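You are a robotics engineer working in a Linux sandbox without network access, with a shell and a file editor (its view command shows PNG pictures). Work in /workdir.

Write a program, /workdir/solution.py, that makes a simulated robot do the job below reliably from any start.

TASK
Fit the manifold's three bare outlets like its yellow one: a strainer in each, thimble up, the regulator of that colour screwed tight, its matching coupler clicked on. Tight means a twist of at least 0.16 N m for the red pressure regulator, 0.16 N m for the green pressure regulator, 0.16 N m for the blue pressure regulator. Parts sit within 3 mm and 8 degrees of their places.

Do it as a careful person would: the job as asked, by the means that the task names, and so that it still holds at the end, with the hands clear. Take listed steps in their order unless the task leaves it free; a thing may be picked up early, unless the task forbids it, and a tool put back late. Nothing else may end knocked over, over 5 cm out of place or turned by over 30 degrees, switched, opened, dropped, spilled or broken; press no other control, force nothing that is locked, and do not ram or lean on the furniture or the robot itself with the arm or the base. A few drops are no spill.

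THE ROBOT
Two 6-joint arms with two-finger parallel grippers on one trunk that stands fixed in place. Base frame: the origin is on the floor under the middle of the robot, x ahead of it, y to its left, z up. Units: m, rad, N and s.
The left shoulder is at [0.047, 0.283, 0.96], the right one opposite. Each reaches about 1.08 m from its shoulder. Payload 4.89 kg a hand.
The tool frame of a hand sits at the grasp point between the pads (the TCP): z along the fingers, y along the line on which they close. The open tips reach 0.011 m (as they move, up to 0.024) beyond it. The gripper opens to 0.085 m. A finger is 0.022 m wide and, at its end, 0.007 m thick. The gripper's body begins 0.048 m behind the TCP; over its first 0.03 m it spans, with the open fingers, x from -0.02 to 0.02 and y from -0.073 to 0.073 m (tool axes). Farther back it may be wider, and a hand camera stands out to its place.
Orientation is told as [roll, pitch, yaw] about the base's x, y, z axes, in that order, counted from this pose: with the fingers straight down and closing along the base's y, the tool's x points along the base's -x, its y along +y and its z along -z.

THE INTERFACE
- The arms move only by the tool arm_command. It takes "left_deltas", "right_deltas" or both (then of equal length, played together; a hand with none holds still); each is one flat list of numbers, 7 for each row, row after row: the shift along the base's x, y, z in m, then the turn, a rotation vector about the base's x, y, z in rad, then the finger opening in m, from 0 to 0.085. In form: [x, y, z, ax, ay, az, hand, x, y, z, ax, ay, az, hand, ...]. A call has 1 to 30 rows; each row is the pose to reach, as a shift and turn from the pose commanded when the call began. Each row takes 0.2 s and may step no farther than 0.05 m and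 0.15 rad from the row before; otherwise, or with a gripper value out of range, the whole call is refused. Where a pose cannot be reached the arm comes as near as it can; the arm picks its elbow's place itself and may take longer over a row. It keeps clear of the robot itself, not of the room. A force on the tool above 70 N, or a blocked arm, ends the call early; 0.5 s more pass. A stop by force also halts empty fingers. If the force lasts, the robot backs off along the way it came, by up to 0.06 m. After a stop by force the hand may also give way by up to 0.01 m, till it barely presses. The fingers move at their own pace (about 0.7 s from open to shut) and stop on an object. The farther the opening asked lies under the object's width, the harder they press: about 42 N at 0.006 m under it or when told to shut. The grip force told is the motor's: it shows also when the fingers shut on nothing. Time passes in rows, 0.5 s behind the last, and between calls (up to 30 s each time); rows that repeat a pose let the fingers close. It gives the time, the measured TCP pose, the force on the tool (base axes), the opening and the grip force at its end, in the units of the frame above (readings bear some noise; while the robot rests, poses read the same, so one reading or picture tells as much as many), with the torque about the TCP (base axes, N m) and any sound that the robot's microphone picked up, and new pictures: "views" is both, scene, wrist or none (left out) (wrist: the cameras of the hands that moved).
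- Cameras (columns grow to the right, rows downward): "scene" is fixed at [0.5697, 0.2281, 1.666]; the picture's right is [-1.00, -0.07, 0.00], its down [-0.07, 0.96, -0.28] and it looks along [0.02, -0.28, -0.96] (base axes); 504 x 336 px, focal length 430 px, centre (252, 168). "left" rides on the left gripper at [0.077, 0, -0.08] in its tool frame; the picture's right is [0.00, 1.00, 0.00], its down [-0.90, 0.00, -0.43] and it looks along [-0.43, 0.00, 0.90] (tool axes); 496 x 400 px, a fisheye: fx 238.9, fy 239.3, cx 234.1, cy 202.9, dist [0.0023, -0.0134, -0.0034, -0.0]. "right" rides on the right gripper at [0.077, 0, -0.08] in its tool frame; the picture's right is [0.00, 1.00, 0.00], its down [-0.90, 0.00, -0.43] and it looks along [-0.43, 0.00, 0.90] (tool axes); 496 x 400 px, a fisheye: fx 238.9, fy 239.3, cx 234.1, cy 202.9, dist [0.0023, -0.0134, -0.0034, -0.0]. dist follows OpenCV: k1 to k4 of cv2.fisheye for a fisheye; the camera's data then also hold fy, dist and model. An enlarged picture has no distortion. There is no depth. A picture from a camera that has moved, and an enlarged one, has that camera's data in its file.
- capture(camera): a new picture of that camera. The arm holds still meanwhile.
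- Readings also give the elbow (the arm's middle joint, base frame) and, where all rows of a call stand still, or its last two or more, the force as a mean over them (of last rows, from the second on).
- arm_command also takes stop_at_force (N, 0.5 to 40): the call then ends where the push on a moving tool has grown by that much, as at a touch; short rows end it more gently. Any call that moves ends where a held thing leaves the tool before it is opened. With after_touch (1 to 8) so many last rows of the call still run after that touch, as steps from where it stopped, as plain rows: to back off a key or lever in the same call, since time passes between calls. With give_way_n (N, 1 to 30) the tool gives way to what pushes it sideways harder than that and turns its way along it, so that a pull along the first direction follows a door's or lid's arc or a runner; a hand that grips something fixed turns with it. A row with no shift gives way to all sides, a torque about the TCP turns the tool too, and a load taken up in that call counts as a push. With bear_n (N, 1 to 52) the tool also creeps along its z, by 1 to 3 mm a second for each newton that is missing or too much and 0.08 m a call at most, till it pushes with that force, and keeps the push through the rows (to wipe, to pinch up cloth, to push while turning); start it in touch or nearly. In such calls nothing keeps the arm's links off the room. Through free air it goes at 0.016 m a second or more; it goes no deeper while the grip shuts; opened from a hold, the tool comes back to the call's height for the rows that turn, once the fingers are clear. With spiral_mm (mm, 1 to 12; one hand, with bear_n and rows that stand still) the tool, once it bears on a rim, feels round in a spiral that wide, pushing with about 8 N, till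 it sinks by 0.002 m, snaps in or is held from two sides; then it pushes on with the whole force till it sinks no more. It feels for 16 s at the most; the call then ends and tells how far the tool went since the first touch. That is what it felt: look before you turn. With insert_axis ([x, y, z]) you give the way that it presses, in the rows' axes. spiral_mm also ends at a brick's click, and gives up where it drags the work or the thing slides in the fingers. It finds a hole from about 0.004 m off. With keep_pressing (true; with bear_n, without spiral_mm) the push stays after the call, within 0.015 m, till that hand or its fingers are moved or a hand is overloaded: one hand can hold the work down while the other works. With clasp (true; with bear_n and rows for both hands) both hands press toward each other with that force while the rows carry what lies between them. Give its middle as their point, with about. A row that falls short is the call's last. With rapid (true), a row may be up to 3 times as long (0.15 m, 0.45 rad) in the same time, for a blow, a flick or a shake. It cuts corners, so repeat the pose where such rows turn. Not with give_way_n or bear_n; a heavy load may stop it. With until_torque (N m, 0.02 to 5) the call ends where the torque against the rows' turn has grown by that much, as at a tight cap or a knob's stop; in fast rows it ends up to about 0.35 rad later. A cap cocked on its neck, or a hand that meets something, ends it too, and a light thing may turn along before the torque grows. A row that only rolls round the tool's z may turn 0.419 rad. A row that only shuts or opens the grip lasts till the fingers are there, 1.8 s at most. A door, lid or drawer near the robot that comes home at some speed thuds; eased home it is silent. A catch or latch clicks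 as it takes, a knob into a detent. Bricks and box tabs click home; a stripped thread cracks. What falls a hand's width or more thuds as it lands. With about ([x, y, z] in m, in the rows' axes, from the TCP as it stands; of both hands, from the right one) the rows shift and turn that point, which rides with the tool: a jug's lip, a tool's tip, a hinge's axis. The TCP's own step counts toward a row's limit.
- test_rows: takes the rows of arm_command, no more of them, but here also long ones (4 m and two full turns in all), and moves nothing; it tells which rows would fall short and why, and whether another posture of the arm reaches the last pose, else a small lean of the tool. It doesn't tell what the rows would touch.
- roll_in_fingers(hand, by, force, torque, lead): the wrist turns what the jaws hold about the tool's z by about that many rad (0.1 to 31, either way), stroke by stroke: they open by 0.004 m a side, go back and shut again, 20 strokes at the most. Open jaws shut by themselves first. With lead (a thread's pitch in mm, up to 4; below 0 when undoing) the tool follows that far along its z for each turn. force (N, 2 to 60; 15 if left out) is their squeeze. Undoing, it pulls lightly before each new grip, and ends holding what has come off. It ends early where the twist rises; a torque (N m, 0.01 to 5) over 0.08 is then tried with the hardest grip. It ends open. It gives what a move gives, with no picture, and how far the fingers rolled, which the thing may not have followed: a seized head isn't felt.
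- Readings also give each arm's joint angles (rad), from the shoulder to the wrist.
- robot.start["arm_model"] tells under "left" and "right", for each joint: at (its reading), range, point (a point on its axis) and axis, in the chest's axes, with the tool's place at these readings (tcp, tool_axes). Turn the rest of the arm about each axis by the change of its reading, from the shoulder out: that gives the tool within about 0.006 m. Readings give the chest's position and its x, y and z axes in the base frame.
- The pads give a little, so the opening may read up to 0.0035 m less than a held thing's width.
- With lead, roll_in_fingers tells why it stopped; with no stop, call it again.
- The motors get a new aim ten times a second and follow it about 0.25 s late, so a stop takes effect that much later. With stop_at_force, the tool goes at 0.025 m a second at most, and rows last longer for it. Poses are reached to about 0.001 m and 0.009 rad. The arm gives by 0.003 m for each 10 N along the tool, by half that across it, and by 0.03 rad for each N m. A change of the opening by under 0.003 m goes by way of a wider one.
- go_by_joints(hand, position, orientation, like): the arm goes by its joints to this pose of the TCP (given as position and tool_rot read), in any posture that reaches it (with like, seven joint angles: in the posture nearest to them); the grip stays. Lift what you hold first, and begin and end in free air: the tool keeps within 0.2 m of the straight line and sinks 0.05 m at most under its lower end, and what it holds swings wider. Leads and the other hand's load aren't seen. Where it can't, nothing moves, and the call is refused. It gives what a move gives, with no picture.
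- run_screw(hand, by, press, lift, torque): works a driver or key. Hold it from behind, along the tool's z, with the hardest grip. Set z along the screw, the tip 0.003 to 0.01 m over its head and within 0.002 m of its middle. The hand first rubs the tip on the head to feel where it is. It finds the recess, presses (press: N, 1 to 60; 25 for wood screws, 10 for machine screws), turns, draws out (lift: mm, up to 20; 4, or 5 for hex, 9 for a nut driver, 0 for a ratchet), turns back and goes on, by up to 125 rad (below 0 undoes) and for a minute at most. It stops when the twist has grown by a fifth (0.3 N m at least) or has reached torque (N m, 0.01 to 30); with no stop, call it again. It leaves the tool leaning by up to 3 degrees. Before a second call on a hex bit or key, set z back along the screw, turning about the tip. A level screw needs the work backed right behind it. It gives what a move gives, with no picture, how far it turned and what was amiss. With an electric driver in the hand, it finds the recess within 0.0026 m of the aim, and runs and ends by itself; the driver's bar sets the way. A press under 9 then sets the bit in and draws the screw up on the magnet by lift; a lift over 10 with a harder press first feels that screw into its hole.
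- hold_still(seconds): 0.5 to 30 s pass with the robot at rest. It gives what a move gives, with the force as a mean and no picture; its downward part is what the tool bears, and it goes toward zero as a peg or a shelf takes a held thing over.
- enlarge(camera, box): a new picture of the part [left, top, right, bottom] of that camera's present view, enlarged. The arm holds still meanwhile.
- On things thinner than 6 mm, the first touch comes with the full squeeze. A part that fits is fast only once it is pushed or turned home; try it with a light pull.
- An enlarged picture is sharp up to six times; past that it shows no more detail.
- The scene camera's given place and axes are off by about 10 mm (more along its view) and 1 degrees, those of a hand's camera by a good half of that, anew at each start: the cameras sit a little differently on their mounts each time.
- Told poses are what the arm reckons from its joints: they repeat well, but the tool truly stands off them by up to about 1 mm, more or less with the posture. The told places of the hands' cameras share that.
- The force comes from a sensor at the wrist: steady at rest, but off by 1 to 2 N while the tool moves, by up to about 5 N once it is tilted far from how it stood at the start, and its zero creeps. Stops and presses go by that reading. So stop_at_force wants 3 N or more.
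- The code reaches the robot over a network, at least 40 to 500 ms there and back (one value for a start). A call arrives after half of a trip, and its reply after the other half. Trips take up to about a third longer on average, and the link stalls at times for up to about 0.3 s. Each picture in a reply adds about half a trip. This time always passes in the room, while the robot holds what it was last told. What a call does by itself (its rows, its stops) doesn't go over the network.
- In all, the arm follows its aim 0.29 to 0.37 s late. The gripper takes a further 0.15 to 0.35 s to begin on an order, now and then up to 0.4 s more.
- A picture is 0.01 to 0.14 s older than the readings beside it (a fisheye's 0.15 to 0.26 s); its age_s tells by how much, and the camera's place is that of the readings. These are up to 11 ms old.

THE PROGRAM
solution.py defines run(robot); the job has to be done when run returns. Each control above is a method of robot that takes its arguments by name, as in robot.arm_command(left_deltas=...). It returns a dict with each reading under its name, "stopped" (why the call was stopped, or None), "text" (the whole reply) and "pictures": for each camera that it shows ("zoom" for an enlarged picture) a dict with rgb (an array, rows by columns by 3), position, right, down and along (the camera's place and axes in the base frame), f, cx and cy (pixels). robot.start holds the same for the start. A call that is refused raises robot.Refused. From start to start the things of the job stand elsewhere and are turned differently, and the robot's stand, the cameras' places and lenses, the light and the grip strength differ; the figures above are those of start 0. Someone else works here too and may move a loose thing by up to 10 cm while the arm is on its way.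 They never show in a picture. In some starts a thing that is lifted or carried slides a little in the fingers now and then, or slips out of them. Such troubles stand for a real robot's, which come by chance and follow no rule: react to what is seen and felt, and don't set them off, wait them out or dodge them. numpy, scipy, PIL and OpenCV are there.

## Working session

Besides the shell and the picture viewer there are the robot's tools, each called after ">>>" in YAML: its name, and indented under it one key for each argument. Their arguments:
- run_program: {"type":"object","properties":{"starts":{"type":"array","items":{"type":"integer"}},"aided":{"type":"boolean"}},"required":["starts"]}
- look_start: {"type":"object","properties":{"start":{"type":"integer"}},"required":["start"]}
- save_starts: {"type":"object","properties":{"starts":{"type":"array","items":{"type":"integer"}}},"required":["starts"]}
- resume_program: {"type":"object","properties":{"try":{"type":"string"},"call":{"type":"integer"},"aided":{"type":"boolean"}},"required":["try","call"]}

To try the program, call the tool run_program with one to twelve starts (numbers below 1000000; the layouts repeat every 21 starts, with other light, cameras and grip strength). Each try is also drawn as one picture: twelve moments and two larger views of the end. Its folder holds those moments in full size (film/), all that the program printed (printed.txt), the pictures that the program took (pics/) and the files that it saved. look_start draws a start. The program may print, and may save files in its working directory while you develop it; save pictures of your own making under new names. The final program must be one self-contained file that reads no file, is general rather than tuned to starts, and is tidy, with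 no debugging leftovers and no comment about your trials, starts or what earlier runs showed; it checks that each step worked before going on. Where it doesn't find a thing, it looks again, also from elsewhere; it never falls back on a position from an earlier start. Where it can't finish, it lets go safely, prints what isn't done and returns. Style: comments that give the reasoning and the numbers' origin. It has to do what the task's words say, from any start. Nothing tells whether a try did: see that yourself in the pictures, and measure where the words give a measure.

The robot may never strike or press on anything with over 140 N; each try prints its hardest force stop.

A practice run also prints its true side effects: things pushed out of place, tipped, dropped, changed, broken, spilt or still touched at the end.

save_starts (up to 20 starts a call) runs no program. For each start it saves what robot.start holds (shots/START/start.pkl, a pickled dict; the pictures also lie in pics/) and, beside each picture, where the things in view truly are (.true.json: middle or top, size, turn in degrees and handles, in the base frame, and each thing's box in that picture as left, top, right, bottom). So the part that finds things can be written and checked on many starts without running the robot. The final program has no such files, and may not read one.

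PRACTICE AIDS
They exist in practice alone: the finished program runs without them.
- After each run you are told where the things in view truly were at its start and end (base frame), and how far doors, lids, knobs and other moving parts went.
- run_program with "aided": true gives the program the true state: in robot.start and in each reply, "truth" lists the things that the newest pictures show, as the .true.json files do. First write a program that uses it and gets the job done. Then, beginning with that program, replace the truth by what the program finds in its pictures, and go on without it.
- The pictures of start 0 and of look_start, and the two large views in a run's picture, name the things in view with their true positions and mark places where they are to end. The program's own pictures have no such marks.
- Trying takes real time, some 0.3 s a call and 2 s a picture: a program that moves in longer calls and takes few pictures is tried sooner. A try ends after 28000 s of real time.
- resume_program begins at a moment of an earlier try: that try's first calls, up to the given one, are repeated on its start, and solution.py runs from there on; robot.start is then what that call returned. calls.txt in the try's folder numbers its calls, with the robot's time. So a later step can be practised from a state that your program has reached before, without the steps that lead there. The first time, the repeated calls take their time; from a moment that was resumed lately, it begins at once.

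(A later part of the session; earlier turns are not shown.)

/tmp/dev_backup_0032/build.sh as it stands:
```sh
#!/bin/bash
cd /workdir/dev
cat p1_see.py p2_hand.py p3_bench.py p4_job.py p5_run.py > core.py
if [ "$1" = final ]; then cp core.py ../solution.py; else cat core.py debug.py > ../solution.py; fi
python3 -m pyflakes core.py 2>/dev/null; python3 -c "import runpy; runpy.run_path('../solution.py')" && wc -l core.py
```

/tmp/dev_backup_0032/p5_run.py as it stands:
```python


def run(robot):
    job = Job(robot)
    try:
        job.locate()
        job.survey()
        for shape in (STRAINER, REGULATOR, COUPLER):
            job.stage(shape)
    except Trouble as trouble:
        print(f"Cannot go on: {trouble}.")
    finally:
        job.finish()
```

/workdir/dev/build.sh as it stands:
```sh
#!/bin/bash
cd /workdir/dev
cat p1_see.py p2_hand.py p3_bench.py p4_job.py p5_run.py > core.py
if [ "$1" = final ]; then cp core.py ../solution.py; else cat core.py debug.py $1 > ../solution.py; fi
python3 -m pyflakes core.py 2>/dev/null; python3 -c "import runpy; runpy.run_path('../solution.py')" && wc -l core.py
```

```bash
cd /workdir; cat dev/p3_bench.py; sed -n 1,330p dev/p4_job.py
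```

```text
# ---------------------------------------------------------------- the bench

STACK_HEIGHT = 0.150        # of a finished outlet over the bench; nothing near it is taller
BOX_HEIGHT = 0.11           # of the batteries with their terminals


class Bench:
    """What is known to stand on the bench: the manifold, the parts and the boxes behind."""

    def __init__(self, outlets):
        self.outlets = {outlet.colour: outlet for outlet in outlets}
        self.middle = np.mean([outlet.foot for outlet in outlets], axis=0)
        self.height = self.middle[2] - RIM_OVER_BENCH
        self.along = unit(outlets[-1].foot - outlets[0].foot)
        side = np.cross(UP, self.along)
        self.behind = side * np.sign(side @ self.middle)
        self.facing = np.arctan2(self.behind[1], self.behind[0])
        self.fitted = {colour: [] for colour in COLOURS}
        self.fitted["yellow"] = [self.seat(shape, "yellow") for shape in (REGULATOR, COUPLER)]
        self.loose = []
        self.cells = self.spot(*np.mgrid[-0.45:0.45:0.006, 0.04:0.22:0.006])
        self.box_votes = np.zeros(self.cells.shape[:2], int)

    def spot(self, along, behind):
        """Points of the bench top, counted from the manifold's middle."""
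        return (self.middle - RIM_OVER_BENCH * UP + np.multiply.outer(along, self.along)
                + np.multiply.outer(behind, self.behind))

    def seat(self, shape, colour):
        """A part as it will sit on an outlet."""
        foot = self.outlets[colour].foot + WAYS[shape].home * UP
        return Body(shape, "red" if shape is STRAINER else colour, foot, UP)

    def stack(self, colour):
        return [self.outlets[colour], *self.fitted[colour]]

    def posts(self, along, behind, radius, top):
        spots = self.spot(*np.broadcast_arrays(along, behind)).reshape(-1, 3)
        return np.column_stack(np.broadcast_arrays(*spots[:, :2].T, radius, self.height + top))

    def note_boxes(self, view):
        """Carves the boxes out of a picture: where wood shows through a cell, nothing stands on it."""
        red, _, blue = cv2.split(cv2.GaussianBlur(view.rgb, (0, 0), 1.0))
        # Wood has 1.3 times as much red as blue unless it is overexposed; a box's lit side has up to 1.2.
        wood = ((red > 1.26 * blue) | (red > 200)) & (sum(view.paint.values()) < 0.3)
        wood = widen(1 - widen(~wood, 3), 3) * view.clear
        levels = [view.project(self.cells + height * UP) for height in (0.0, 0.04, 0.08)]
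        free, seen = (np.max([sample(image, pixels) for pixels in levels], axis=0) > 0.5
                      for image in (wood, view.clear))
        # Most views of a cell beside a box are blocked by the box, so one free view counts for four.
        self.box_votes += np.where(free, -4, seen)

    def columns(self, without=()):
        """Everything on the bench as upright columns (x, y, radius, top)."""
        pipe = self.posts(np.arange(-0.140, 0.137, 0.006), 0.0, 18.5 * MM, 42 * MM)
        bolts = self.posts([[-0.072], [0.072]], [-0.027, 0.027], 7 * MM, 9 * MM)
        # A box covers 11 by 5 cells or more; a loose part and its shadow do not.
        taken = cv2.morphologyEx((self.box_votes > 0).astype(np.uint8), cv2.MORPH_OPEN, np.ones((11, 5)))
        cells = self.cells[taken > 0]
        boxes = np.column_stack([cells[:, :2], np.tile([5 * MM, self.height + BOX_HEIGHT], (len(cells), 1))])
        bodies = sum((self.stack(colour) for colour in self.outlets), self.loose)
        return np.vstack([pipe, bolts, boxes, *(body.columns() for body in bodies if body not in without)])

    def mask(self, view, without=(), above=0.0):
        """Covers in a view what is known to be there, except for what lies under a height."""
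        columns = self.columns(without)
        view.cover(np.vstack([[x, y, z] + radius * CIRCLE[::2] for z in (self.height, top)])
                   for x, y, radius, top in columns[columns[:, 3] > above])


# A pose costs more with each of these margins that the hand does not keep.
MARGINS = np.array([1.5, 3, 5, 8, 12, 20]) * MM
CROWDING_COSTS = (0.0, 0.1, 0.5, 1.2, 3.0, 7.0, np.inf)


class Room:
    """Maps of how high things stand on the bench, grown by each of the margins."""
    CELL, CELLS = 1.5 * MM, 1000

    def __init__(self, bench, without=()):
        self.corner = bench.middle[:2] - self.CELL * self.CELLS / 2
        self.maps = np.full((len(MARGINS), self.CELLS, self.CELLS), bench.height, np.float32)
        # A clear jug does not show, so the far side of the bench counts as built up.
        far_side = bench.posts(np.arange(-0.6, 0.6, 0.03), 0.245, 0.1, STACK_HEIGHT)
        columns = np.vstack([bench.columns(without), far_side])
        for x, y, radius, top in columns[np.argsort(columns[:, 3])]:
            centre = np.round(([x, y] - self.corner) / self.CELL * 16).astype(int)
            for margin, heights in zip(MARGINS, self.maps):
                cv2.circle(heights, centre, int((radius + margin) / self.CELL * 16), top + margin, -1, shift=4)

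    def overlaps(self, points):
        """For each margin, how far the points would have to rise to keep it."""
        x, y = np.clip((points[:, :2] - self.corner) / self.CELL + 0.5, 0, self.CELLS - 1).astype(int).T
        return (self.maps[:, y, x] - points[:, 2]).max(axis=1)

    def cost(self, points):
        """How tight a place is for points; things stand on the bench, so the way down to it is no tighter."""
        return CROWDING_COSTS[np.count_nonzero(self.overlaps(points) > 0)]


# ------------------------------------------------------------------ the job

CLEAR_HEIGHT = 0.215        # of the TCP over the bench: a held regulator clears the stacks by 20 mm
HOVER = 0.10                # the same for the tips to clear any loose part by 12 mm
# A part's own shape fits about 0.9 of its colour and 0.8 of its edges, another shape half as many edges.
GOOD_MATCH, SURE_MATCH = 0.42, 0.52
STEPS = ("strainer", "regulator", "tightening", "coupler", "clicking")
TRIES = 10                  # for each part; a search that finds nothing uses up half of them


@dataclass
class Plan:
    cost: float
    hand: Hand = None
    grip: Grip = None
    pick_yaw: float = 0.0
    place_yaw: float = 0.0


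class Job:
    """The steps of the job, with what they have found out so far."""

    def __init__(self, robot):
        self.robot = robot
        self.hands = [Hand(robot, side) for side in ("left", "right")]
        self.calibrated, self.working, self.bench = [], None, None
        self.steps_done = dict.fromkeys(COLOURS, 0)
        self.failures = {shape: dict.fromkeys(COLOURS, 0) for shape in WAYS}
        self.last_seen = {}

    # Getting about

    def park(self, hand):
        self.travel(hand, Pose(np.array([0.45, hand.sign * 0.45, 1.1]), 0.0))

    def use(self, hand):
        """Makes way for a hand."""
        if hand is not self.working:
            self.park(*(other for other in self.hands if other is not hand))
            self.working = hand

    def travel(self, hand, goal):
        """Goes up, across and down, no higher than it takes to clear everything by the widest margin."""
        start = hand.pose()
        if self.bench is None:
            hand.go(goal)
            return
        room, floor = Room(self.bench), self.bench.height
        stops = [pose.at_height(floor + CLEAR_HEIGHT) for pose in (start, goal)]
        farthest = max(stops[0].path_to(stops[1]), key=hand.stretch)
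        if hand.stretch(farthest) > max(FULL_STRETCH, *map(hand.stretch, stops)) + MM:
            # Turning a leaning hand swings the wrist outward, so that is done nearer to the robot.
            stops.insert(1, hand.drawn_in(farthest, 0.15))
        height = floor + HOVER
        for pose in (pose for here, there in zip(stops, stops[1:]) for pose in here.path_to(there, 0.01)):
            placed = hand.outline(pose.at_height(floor), hand.opening if hand.held is None else hand.grip.width)
            # A loose part may have been moved into the way unseen.
            over_parts = floor + REGULATOR.height + 10 * MM - placed[:, 2].min()
            height = max(height, floor + max(room.overlaps(placed)[-1], over_parts))
        # An end that is high enough already needs no corner over it.
        corners = stops[start.position[2] > height - MM:len(stops) - (goal.position[2] > height - MM)]
        hand.go(*(pose.at_height(height) for pose in corners), goal)

    def nearest_hand(self, point, hands):
        return min(hands, key=lambda hand: apart(hand.base, point))

    # Finding the manifold

    def first_views(self):
        """Pictures that may show the manifold: those at hand, then more and more from elsewhere."""
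        for picture in self.robot.start["pictures"].values():
            yield View(picture)
        between = np.mean([hand.position() for hand in self.hands], axis=0)
        for ahead, aside in ((0.2, 0.0), (0.2, 0.25), (0.2, -0.25), (0.0, 0.5), (0.0, -0.5)):
            point = between + [ahead, aside, 0.0]
            hand = self.nearest_hand(point, self.hands)
            self.use(hand)
            hand.go(hand.vantage(point, between[2], 0.0))
            yield hand.picture()

    def locate(self):
        """Finds the manifold and makes sure of it from above, where loose parts don't line up with it."""
        for view in self.first_views():
            score, outlets = find_manifold(view, USUAL_BENCH)
            if score > 0.1:
                rough = Bench(outlets)
                hand = self.nearest_hand(rough.middle, self.hands)
                self.use(hand)
                hand.go(hand.vantage(rough.middle, USUAL_BENCH + 0.28, rough.facing))
                score, outlets = find_manifold(hand.picture(), USUAL_BENCH)
                if score > 0.2:
                    self.bench = Bench(outlets)
                    return
        raise Trouble("the manifold is nowhere to be seen")

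    def calibrate(self, hand):
        """Finds how a hand's camera sits, and where the manifold is, from six views of the outlets.

        Turning about the vertical tells where the tool's axis lies in the picture,
        the outlets' spacing tells their distance, and tilting tells their height.
        """
        bench, views, sightings = self.bench, [], {}
        colours = list(bench.outlets)
        heading = np.arctan2(bench.along[1], bench.along[0])
        # The mount's offset and turn, the manifold's middle and heading, and how sure each is.
        guess = np.r_[np.zeros(6), bench.middle, heading]
        doubts = np.r_[[6 * MM] * 3, [0.01] * 3, [30 * MM] * 3, 0.1]

        def outlet(x, n):
            return Body(OUTLET, colours[n], x[6:9] + (n - 1.5) * OUTLET_SPACING * level(x[9]), UP)

        def sight(view, x, span):
            view.place(x[:6])
            for n in (1, 2, 3):
                seen = match(view, outlet(x, n), span, rise=5 * MM)
                if seen.score > GOOD_MATCH:
                    sightings[view, n] = view.project(seen.foot), view.scale(seen.foot)

        def misses(x):
            for view in views:
                view.place(x[:6])
            return np.ravel([(view.project(outlet(x, n).foot) - pixel) / scale / MM
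                             for (view, n), (pixel, scale) in sightings.items()])

        def solve(x):
            # The arm's own errors leave misses of about 0.4 mm.
            return least_squares(lambda x: np.r_[misses(x), 0.4 * (x - guess) / doubts], x,
                                 loss="soft_l1", f_scale=0.5, x_scale=doubts).x

        self.use(hand)
        hand.opening, x, target = 0.085, guess, outlet(guess, 2).foot
        for yaw, tilt in ((0, 0), (1.3, 0), (1.3, 0.5), (0, 0.6), (-1.3, 0.5), (-1.3, 0)):
            self.travel(hand, hand.vantage(target, bench.height + CLEAR_HEIGHT, bench.facing + yaw, tilt))
            if not views:
                view = hand.picture()
                wood = view.project(bench.spot(*np.mgrid[-0.15:0.15:0.005, -0.14:-0.03:0.005]))
                hand.gains = gains_for(sample(view.picture["rgb"], wood), WOOD)
            views.append(hand.zoom(target, 0.11))
            sight(views[-1], x, 22 * MM)
            x = solve(x)
        sightings.clear()
        for view in views:
            sight(view, x, 4 * MM)
        x = solve(x)
        if len(sightings) < 9 or np.median(np.abs(misses(x))) > 0.8:
            raise Trouble(f"the {hand.side} camera could not be calibrated")
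        hand.mount = x[:6]
        if self.calibrated:
            hand.bias = x[6:9] - bench.middle
        else:
            self.bench = Bench([outlet(x, n) for n in range(4)])
        self.calibrated.append(hand)

    # Finding the parts

    def close_look(self, hand, body, span, without=(), **doubts):
        """Matches a body, whose place is known to within `span`, in an enlarged picture."""
        shape = body.shape
        heights = shape.section[:, 1]
        view = hand.zoom(body.at((heights.min() + heights.max()) / 2), shape.radius + np.ptp(heights) / 3 + span)
        self.bench.mask(view, [body, *without], above=body.at(heights.min())[2])
        if hand.held is not None:
            view.cover(hand.load().slices(), margin=3)
        return match(view, body, span, **doubts)

    def examine(self, hand, wide, colour, point):
        """The part, if any, that makes a patch of colour; one that was dropped may lie pointing anywhere."""
        shapes = (REGULATOR, COUPLER, STRAINER) if colour == "red" else (REGULATOR, COUPLER)
        standing = [resting(shape, colour, self.bench.height, point) for shape in shapes]
        lying = [resting(shape, colour, self.bench.height, point, heading, slope) for shape in shapes
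                 for slope in LYING_SLOPES[shape] for heading in np.arange(24) * np.pi / 12]
        view = None
        # So many lying poses leave room for a chance fit, say to a red lead, so they have to score higher.
        for guesses, lean, needed in ((standing, 1e-4, GOOD_MATCH), (lying, 0.1, SURE_MATCH)):
            guesses = sorted((match_colour(wide, guess, 20 * MM) for guess in guesses), key=lambda guess: -guess.score)
            if guesses[0].score > 0.45:
                if view is None:
                    view = hand.zoom(point + 0.01 * UP, 0.055)
                    self.bench.mask(view)
                fits = [match(view, guess, 6 * MM, lean=lean) for guess in guesses[:16]]
                best = max(fits, key=lambda part: part.score)
                if best.score > needed:
                    return best
        return None

    def look(self, hand, centre, radius):
        """Brings the list of loose parts up to date round a point of the bench."""
        bench, view = self.bench, hand.zoom(centre, radius)
        clear = view.clear.copy()

        def steep(point):
            return point is not None and apart(point, view.eye) < 1.4 * (view.eye[2] - point[2])

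        for part in [part for part in bench.loose if steep(part.foot)]:
            bench.mask(view, [part])
            # Shadow can take a part's colour away, but not its edges; wood grain fits under half of them.
            if (view.share_seen(part) > 0.9 and match_colour(view, part, 4 * MM).score < 0.4
                    and match_pose(view, part).score < 0.55):
                bench.loose.remove(part)
            view.clear = clear.copy()

        bench.mask(view)
        patches = []
        for colour in COLOURS:
            paint = view.paint[colour] * view.clear
            count, labels, _, centres = cv2.connectedComponentsWithStats(widen(paint > 0.3, 3))
            for n in range(1, count):
                point = view.point_at(centres[n] + 0.5, bench.height + 12 * MM)
                if steep(point):
                    area = paint[labels == n].sum() / (view.scale(point) * MM) ** 2
                    patches.append((area, colour, point, labels == n))
        # Large patches go first: a regulator's red ring is then not taken for a strainer.
        for area, colour, point, patch in sorted(patches, key=lambda patch: -patch[0]):
            if 20 < area < 3000 and view.clear[patch].mean() > 0.3:
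                part = self.examine(hand, view, colour, point)
                if part is not None:
                    # There is one of each kind but for the strainers, and no two stand in one place.
                    bench.loose = [other for other in bench.loose if apart(other.foot, part.foot) > 15 * MM
                                   and (other.kind() != part.kind() or part.shape is STRAINER)] + [part]
                    view.cover(part.slices(), margin=2)

    def look_over(self, point, hands, turned=0.0):
        """Looks down on a point and on both sides of it; the plain picture is too coarse for a strainer."""
        bench, hand = self.bench, self.nearest_hand(point, hands)
        self.use(hand)
        hand.opening = 0.085
        yaw = hand.heading(point) + turned if turned else bench.facing
        self.travel(hand, hand.vantage(point, bench.height + CLEAR_HEIGHT, yaw))
        bench.note_boxes(hand.picture())
        for behind in (-0.09, 0.05):
            self.look(hand, point + behind * bench.behind, 0.125)

    def survey(self):
        """Calibrates the hands that reach the manifold, and lets each look over its side of the bench."""
        middle = self.bench.middle
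        hands = sorted(self.hands, key=lambda hand: apart(hand.base, middle))
        hands = hands[:1] + [hand for hand in hands[1:] if apart(hand.base, middle) < 1.05]
        places = [-0.27, -0.09, 0.09, 0.27]
        for hand in hands * 2:
            if hand not in self.calibrated:
                try:
                    self.calibrate(hand)
                except Trouble as trouble:
                    print(f"Calibrating: {trouble}.")
                    continue
                for along in list(places):
                    if self.nearest_hand(self.bench.spot(along, -0.02), hands) is hand:
                        self.look_over(self.bench.spot(along, -0.02), hands)
                        places.remove(along)
        if not self.calibrated:
            raise Trouble("neither camera could be calibrated")
        for along in places:
            self.look_over(self.bench.spot(along, -0.02), self.calibrated)

    def search(self, kind):
        """Looks for a part that is not where it was seen: round that place, then everywhere."""
        bench = self.bench
        clues = [np.r_[place[:2], bench.height] for part, place in self.last_seen.items() if part.kind() == kind]
        near, places = (clues or [bench.middle])[-1], [(clue, 0.0) for clue in clues[:-3:-1]]
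        # Turned far round, the camera stands over the far side and sees behind the manifold.
        for behind, turned in ((-0.02, 0.0), (0.02, 2.2), (-0.12, -1.2)):
            row = bench.spot(np.array([0.0, -0.18, 0.18, -0.36, 0.36]), behind)
            places += [(point, turned) for point in sorted(row, key=lambda point: apart(point, near))]
        for point, turned in places:
            self.look_over(point, self.calibrated, turned)
            if any(part.kind() == kind for part in bench.loose):
                return True
        return False

    # Planning

    def pose_cost(self, hand, room, pose, opening):
        """How tight a pose is; it is out of the question if the arm can't get there and up again."""
        if hand.reaches(pose) and hand.stretch(pose.at_height(self.bench.height + CLEAR_HEIGHT)) < FULL_STRETCH:
            return room.cost(hand.outline(pose, opening)) + 3 * sum(map(pose.resembles, hand.balked))
        return np.inf

    def yaw_costs(self, hand, room, part, grip):
        """The yaws at which a hand might hold a part, and what each costs."""
        yaws = grip.yaws(part, self.bench.facing)
        return yaws, np.array([self.pose_cost(hand, room, grip.pose(part, yaw), grip.opening()) for yaw in yaws])

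    def best_yaw(self, hand, room, part, grip):
        yaws, costs = self.yaw_costs(hand, room, part, grip)
        # Other things equal, the camera stays on the robot's side, with the clearest view.
        costs += 0.4 * np.abs(yaws - self.bench.facing)
        return costs.min(), yaws[costs.argmin()]

    def plan(self, part, goal, under=(), grips=None):
        """The easiest way to take a part to a goal with one grip; it has no hand if there is none."""
        here, there = Room(self.bench, [part]), Room(self.bench, [part, *under])
        best = Plan(np.inf)
        for grip, hand in itertools.product(grips or grips_for(part), self.calibrated):
            cost = grip.cost + 0.5 * (hand is not self.working)
            if cost < best.cost:
                pick, pick_yaw = self.best_yaw(hand, here, part, grip)
                if cost + pick < best.cost:
                    place, place_yaw = self.best_yaw(hand, there, goal, grip)
                    if cost + pick + place < best.cost:
                        best = Plan(cost + pick + place, hand, grip, pick_yaw, place_yaw)
        return best

    def plan_grip(self, part, under=(), grips=None):
        """The easiest way to get at a part where it is."""
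        plan = self.plan(part, part, under, grips)
        if plan.hand is None:
            raise Trouble("there is no room to get at it")
        return plan

    def free_spot(self, hand, tilt):
        """The best spot and yaw to set the held part down with a tilt, in front of the manifold; or None."""
        bench, room = self.bench, Room(self.bench)
        columns = bench.columns()

        def spot_cost(spot):
            # The next grip wants 70 mm of room, and may be the other hand's.
            gap = np.min(np.linalg.norm(columns[:, :2] - spot[:2], axis=1) - columns[:, 2])
            stretch = max(apart(other.base, spot) for other in self.calibrated)
            return 40 * max(0.07 - gap, 0) + 10 * max(stretch - 0.82, 0) + apart(spot, hand.position())

        spots = bench.spot(*np.mgrid[-0.2:0.21:0.02, -0.15:-0.06:0.02]).reshape(-1, 3)
        least, best = np.inf, None
        for spot in sorted(spots, key=spot_cost):
            base = spot_cost(spot)
            for yaw in bench.facing + np.arange(-12, 13) * np.pi / 12:
                pose = hand.pose_for(spot + MM * UP, yaw, tilt)
                # A part that stays lying should point at the robot, for the slanted grip.
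                cost = base + 0.2 * abs(yaw - bench.facing) + 2 * (1 + pose.axes() @ hand.held.axis @ bench.behind)
```

```bash
cd /workdir; sed -n 330,670p dev/p4_job.py; cat dev/p5_run.py
```

```text
                cost = base + 0.2 * abs(yaw - bench.facing) + 2 * (1 + pose.axes() @ hand.held.axis @ bench.behind)
                if cost < least:
                    cost += self.pose_cost(hand, room, pose, hand.grip.opening())
                if cost < least:
                    least, best = cost, (spot, yaw)
        return best

    # Handling a part

    def pick(self, part, plan):
        bench, hand, grip = self.bench, plan.hand, plan.grip
        self.use(hand)
        hand.opening = grip.opening()
        self.travel(hand, grip.pose(part, plan.pick_yaw).at_height(part.foot[2] + HOVER))
        # Somebody may have moved the part or put another beside it, so the last look is from here.
        known, self.last_seen[part] = list(bench.loose), part.foot
        self.look(hand, part.foot, 0.085)
        if part not in bench.loose:
            raise Trouble("the part is no longer where it was")
        seen = self.close_look(hand, part, 5 * MM)
        if seen.score > GOOD_MATCH:
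            part.foot = seen.foot
        pose = grip.pose(part, plan.pick_yaw)
        if bench.loose != known and self.pose_cost(hand, Room(bench, [part]), pose, grip.opening()) > 1:
            raise Trouble("something new stands by the part")
        hand.go(pose.at_height(part.foot[2] + HOVER))
        bench.loose.remove(part)
        hand.reach_down(pose)
        hand.set_fingers(0.0)
        if not grip.holds(hand.read("width")):
            raise Trouble("the fingers did not close on the part")
        hand.hold(part, grip)

    def check_load(self, hand):
        """Measures how far the part has slid down between the pads, which hide too much of it for a free fit."""
        part, side = hand.load(), hand.axes()[:, 1]
        view = hand.zoom(part.at(part.shape.height / 2), part.shape.radius + 0.35 * part.shape.height + 8 * MM)

        def fit(slide):
            # The shift along the closing line only takes up what the calibration has left.
            return match_edges(view, lambda x: replace(part, foot=part.foot - (slide + x[0]) * UP + x[1] * side),
                               [2 * MM, MM])

        seen = max(map(fit, np.arange(0, 15, 2) * MM), key=lambda seen: seen.score)
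        if seen.foot[2] < part.foot[2]:
            hand.hold(seen, hand.grip)

    def insert(self, hand, colour, yaw):
        """Sets the held part on an outlet and lets go of it there."""
        bench, shape = self.bench, hand.held.shape
        way, stack = WAYS[shape], bench.stack(colour)
        rim = stack[0].foot.copy()

        def pose(height):
            return hand.pose_for(rim + height * UP, yaw, hand.upright_tilt())

        def depth():
            return hand.load().foot[2] - rim[2]

        # From 30 mm over its entry the part leaves the seat in view.
        self.travel(hand, pose(way.entry + 30 * MM))
        self.check_load(hand)
        under = stack[-1] if shape is COUPLER else stack[0]
        seen = self.close_look(hand, under, 3 * MM, stack[:stack.index(under)], rise=0.5 * MM)
        if seen.score > GOOD_MATCH:
            rim[:2] = seen.foot[:2]
        hand.go(pose(way.entry + 6 * MM))
        hand.settle(pose(way.entry + 6 * MM))
        # A chamfer's knock can end the move early, so it goes on for as long as it gets deeper.
        for _ in range(4):
            before = depth()
            hand.feel(hand.pose().shifted((way.rest - 5 * MM - before) * UP), 6)
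            if depth() < way.rest + 1.5 * MM or depth() > before - MM:
                break
        if depth() > way.inside:
            hand.send([np.zeros(6)] * 3, bear_n=8, spiral_mm=4, insert_axis=[0, 0, -1])
        if depth() > way.inside:
            raise Trouble("it did not go in")
        bench.fitted[colour].append(replace(hand.load(), axis=UP))
        hand.let_go()

    def put_down(self, hand):
        """Sets the held part on clear bench: on its foot if the wrist can lean that far, else as it hangs."""
        upright = hand.upright_tilt()
        stands = replace(hand.held, axis=Pose(UP, 0.0, upright).axes() @ hand.held.axis).rights_itself()
        for tilt in (upright, hand.grip.tilt) if stands else (hand.grip.tilt,):
            if place := self.free_spot(hand, tilt):
                break
        else:
            raise Trouble("there is no room to put the part down")
        spot, yaw = place
        # A part that has slipped or turned in the fingers may hang lower or higher than is thought.
        self.travel(hand, hand.pose_for(spot + 35 * MM * UP, yaw, tilt))
        hand.feel(hand.pose_for(spot - 15 * MM * UP, yaw, tilt), 4)
        hand.let_go()
        # It rocks or rolls when it is let go.
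        self.look_over(spot, [hand])

    def clear_outlet(self, colour):
        """Pinches off whatever lies across an outlet's rim, as a strainer does that has tipped in its seat."""
        strainer = self.bench.seat(STRAINER, colour)
        # Such a strainer sticks out by 22 mm from the axis; the tips stay 1.5 mm over the rim.
        grips = [Grip(40 * MM, 1.5 * MM - WAYS[STRAINER].home, 5 * tilt, tilt) for tilt in REACHING_TILTS]
        plan = self.plan_grip(strainer, self.bench.stack(colour), grips)
        hand, pose = plan.hand, plan.grip.pose(strainer, plan.place_yaw)
        self.use(hand)
        hand.opening = plan.grip.opening()
        self.travel(hand, pose.shifted(30 * MM * UP))
        hand.reach_down(pose)
        hand.set_fingers(0.0)
        if hand.read("width") > EMPTY:
            hand.hold(strainer, replace(plan.grip, width=float(hand.read("width"))))
            self.put_down(hand)

    # Making a part fast

    def plan_strokes(self, colour):
        """The strokes that turn a regulator down soonest, with 3 mm or more of room for the hand."""
        stack = self.bench.stack(colour)
        seat, room = self.bench.seat(REGULATOR, colour), Room(self.bench, stack)
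        options = []
        for tilt, hand in itertools.product(REACHING_TILTS, self.calibrated):
            grip = replace(UPRIGHT_GRIPS[REGULATOR][0], tilt=tilt)
            yaws, costs = self.yaw_costs(hand, room, seat, grip)
            for free, entries in itertools.groupby(zip(yaws, costs), key=lambda entry: entry[1] < 5):
                arc = [yaw for yaw, _ in entries]
                if free and arc[-1] - arc[0] > 0.5:
                    # Each new grip takes 6 s and a change of hands 15 s; a tilt slows all strokes.
                    seconds = 6 * THREAD_TURN / (arc[-1] - arc[0]) + 15 * (hand is not self.working) + 100 * tilt
                    options.append((seconds, Strokes(hand, grip, stack[-1], arc[-1], arc[0])))
        if not options:
            raise Trouble("there is no room to turn the regulator")
        return min(options, key=lambda option: option[0])[1]

    def screw(self, colour):
        """Runs a regulator down and tightens it."""
        stack, way, strokes = self.bench.stack(colour), WAYS[REGULATOR], self.plan_strokes(colour)
        hand, regulator, midway = strokes.hand, strokes.regulator, (strokes.first + strokes.last) / 2
        self.use(hand)
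        hand.opening = strokes.grip.opening()
        self.travel(hand, strokes.pose(midway).shifted(60 * MM * UP))
        seen = self.close_look(hand, regulator, 4 * MM, stack, rise=0.5 * MM)
        if seen.score > GOOD_MATCH:
            regulator.foot[:2] = seen.foot[:2]
        hand.reach_down(strokes.pose(midway))

        turned, home, pitch = 0.0, stack[0].foot[2] + way.home, (way.rest - way.home) / THREAD_TURN
        # The light grip may slip and the thread may catch late, so there are strokes to spare.
        for _ in range(int(1.6 * THREAD_TURN / (strokes.first - strokes.last)) + 3):
            angle, met = strokes.run_on()
            turned += angle
            regulator.foot[2] = max(regulator.foot[2] - pitch * angle, home)
            if met or turned > 1.2 * THREAD_TURN:
                twist = strokes.tighten()
                if RUNS_FREE < twist <= BOTTOMED:
                    # Weak pads creep round the regulator, so the last bit can take a second grip.
                    twist = max(twist, strokes.tighten())
                # Two readings go into the twist, each with an error of up to 0.03 N m.
                if twist > TIGHT + 0.06:
                    regulator.foot[2] = home
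                    return
        raise Trouble("the regulator does not get tight")

    def click(self, colour):
        """Pushes a coupler home with the shut fingertips, for it would slide through a weak grip."""
        stack, seat = self.bench.stack(colour), self.bench.seat(COUPLER, colour)
        coupler = stack[-1]
        plan = self.plan_grip(coupler, stack, [Grip(0.0, COUPLER.height, 5 * tilt, tilt) for tilt in REACHING_TILTS])
        hand, above = plan.hand, plan.grip.pose(coupler, plan.place_yaw).shifted(6 * MM * UP)
        self.use(hand)
        self.travel(hand, above)
        hand.set_fingers(0.0)
        hand.snapped = False
        # It snaps at about 16 N; the second push is for a stiff one.
        for force in (24, 36):
            if not hand.snapped:
                hand.feel(plan.grip.pose(seat, plan.place_yaw).shifted(-(force + 6) / STIFFNESS * UP), force)
        hand.opening = UPRIGHT_GRIPS[COUPLER][0].opening()
        hand.go(above)
        if not hand.snapped:
            raise Trouble("it did not click")

    # Checking

    def find_on_outlet(self, shape, colour, heights):
        """The part on an outlet at one of these heights, or None; looks from three sides if it seems amiss."""
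        bench, hand = self.bench, self.working
        stack, seat = bench.stack(colour), bench.seat(shape, colour)
        best = None
        for aside in (0.0, 1.0, -1.0):
            if aside or apart(hand.position(), seat.foot) > 15 * MM:
                # Seen along the arm, an outlet beyond its reach still shows between the fingers.
                pose = hand.vantage(seat.foot, bench.height + CLEAR_HEIGHT, hand.heading(seat.foot) + aside)
            else:
                # A hand that has just let go only has to draw its tips off the part.
                pose = hand.pose().at_height(seat.at(shape.height + TIPS + 20 * MM)[2])
            self.travel(hand, pose)
            guesses = [replace(seat, foot=stack[0].foot + height * UP) for height in heights]
            fits = [self.close_look(hand, guess, 5 * MM, stack, lean=0.05) for guess in guesses]
            # The camera looks from 25 degrees aside, so taken at a wrong height a part seems off the axis.
            seen = min(fits, key=lambda part: (part.score <= GOOD_MATCH, apart(part.foot, seat.foot)))
            if seen.score > (best.score if best else GOOD_MATCH):
                best = seen
                if any(self.sits_true(best, colour, height) for height in heights):
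                    break
        return best

    def sits_true(self, part, colour, height):
        """Whether a part is within the 3 mm and 8 degrees asked, less the fit's error of 0.5 mm and 3 degrees."""
        foot = self.bench.outlets[colour].foot + height * UP
        return np.linalg.norm(part.foot - foot) < 2.5 * MM and part.axis[2] > np.cos(np.radians(5))

    def review(self, shape, colour):
        """Finds out what became of a part that was to go on an outlet; one that sits badly counts as loose."""
        bench, rest = self.bench, WAYS[shape].rest
        seen = self.find_on_outlet(shape, colour, [rest])
        bench.fitted[colour] = [part for part in bench.fitted[colour] if part.shape is not shape]
        self.steps_done[colour] = STEPS.index(shape.name)
        if seen is None:
            if shape is STRAINER:
                self.clear_outlet(colour)
            raise Trouble(f"no {shape.name} stands on the outlet")
        if not self.sits_true(seen, colour, rest):
            bench.loose.append(seen)
            raise Trouble(f"the {shape.name} does not sit true")
        bench.fitted[colour].append(replace(seen, axis=UP))
        self.steps_done[colour] += 1

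    # The whole job

    def next_move(self, shape, colours, failures):
        """Of the parts that are still to go on these outlets, the easiest, with its outlet and plan."""
        bench = self.bench
        parts = sorted((part for part in bench.loose if part.shape is shape), key=lambda part: -part.score)
        if shape is STRAINER:
            # Strainers are all alike, so the surest ones go to the outlets in the order in which they stand.
            pairs = zip(sorted(parts[:len(colours)], key=lambda part: part.foot @ bench.along),
                        sorted(colours, key=lambda colour: bench.outlets[colour].foot @ bench.along))
        else:
            pairs = [(part, part.colour) for part in parts if part.colour in colours]
        moves = [(part, colour, self.plan(part, bench.seat(shape, colour), bench.stack(colour))
                  if part.upright() else Plan(np.inf)) for part, colour in pairs]
        return min(moves, key=lambda move: min(move[2].cost, 50) + 5 * failures[move[1]], default=None)

    def relay(self, part):
        """Stands a part where it is easy to get at, for no one grip takes it to its outlet."""
        plan = self.plan(part, part)
        if plan.hand is None:
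            # It may have been mistaken for something else, so it has to be found anew.
            self.bench.loose.remove(part)
            raise Trouble("there is no room to get at it")
        self.pick(part, plan)
        self.put_down(plan.hand)

    def fit(self, part, colour, plan):
        """Takes a part to its outlet and checks it there."""
        hand = plan.hand
        self.use(hand)
        if part.shape is REGULATOR:
            # The regulator hides the strainer for good, so this is the last chance to see it upset.
            self.review(STRAINER, colour)
        self.pick(part, plan)
        try:
            self.insert(hand, colour, plan.place_yaw)
        except Trouble as trouble:
            # A part that has left the fingers may still have come down on its outlet.
            print(f"Setting the {part.shape.name} on the {colour} outlet: {trouble}.")
            self.last_seen[part] = hand.position()
            self.recover()
        self.review(part.shape, colour)
        del self.last_seen[part]

    def recover(self):
        """Gets the working hand empty and open after a step went wrong."""
        hand = self.working
        for attempt in range(4):
            try:
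                if hand.held is not None and attempt < 2:
                    self.put_down(hand)
                elif hand.held is not None:
                    # With nowhere better to go, the part is set on whatever is under it.
                    hand.feel(hand.pose().at_height(self.bench.height), 4)
                    hand.let_go()
                elif hand.opening < hand.read("width") + MM:
                    hand.set_fingers(min(float(hand.read("width")) + 10 * MM, 0.085))
                return
            except Trouble as trouble:
                print(f"Putting a part down: {trouble}.")

    def stage(self, shape):
        """Puts one kind of part on every outlet that is ready for it."""
        failures, step = self.failures[shape], STEPS.index(shape.name)
        while colours := [colour for colour, done in self.steps_done.items()
                          if done == step and failures[colour] < TRIES]:
            colour = min(colours, key=failures.get)
            try:
                move = self.next_move(shape, colours, failures)
                if move is None:
                    if not self.search(self.bench.seat(shape, colour).kind()):
                        failures[colour] += TRIES / 2
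                    continue
                part, colour, plan = move
                if plan.hand is None:
                    failures[colour] += 1
                    self.relay(part)
                    continue
                self.fit(part, colour, plan)
                if shape is not STRAINER:
                    self.make_fast(shape, colour)
            except Trouble as trouble:
                print(f"The {shape.name} for the {colour} outlet: {trouble}.")
                failures[colour] += 1
                self.recover()

    def make_fast(self, shape, colour):
        """Screws a regulator down or clicks a coupler on, and checks that it is home."""
        way, fasten = WAYS[shape], self.screw if shape is REGULATOR else self.click
        for _ in range(3):
            try:
                fasten(colour)
                seen = self.find_on_outlet(shape, colour, [way.home, way.rest])
                if seen is None or not self.sits_true(seen, colour, way.home):
                    raise Trouble("it is not home")
                self.bench.fitted[colour][-1] = replace(seen, axis=UP)
                self.steps_done[colour] += 1
                return
            except Trouble as trouble:
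                print(f"Making the {colour} {shape.name} fast: {trouble}.")
                self.recover()

    def finish(self):
        """Leaves both hands empty and clear, and says what is not done."""
        if self.working is not None:
            self.recover()
            try:
                self.park(self.working)
            except Trouble as trouble:
                print(f"Drawing back: {trouble}.")
        for colour, count in self.steps_done.items():
            if count < len(STEPS):
                print(f"Not done on the {colour} outlet: {', '.join(STEPS[count:])}.")


def run(robot):
    job = Job(robot)
    try:
        job.locate()
        job.survey()
        # A strainer that is found upset sends its outlet back to the first stage.
        for shape in (STRAINER, REGULATOR) * 3 + (COUPLER,):
            job.stage(shape)
    except Trouble as trouble:
        print(f"Cannot go on: {trouble}.")
    finally:
        job.finish()
```

```bash
cd /workdir; dev/build.sh exp_drop.py
```

```text
1669 core.py
```

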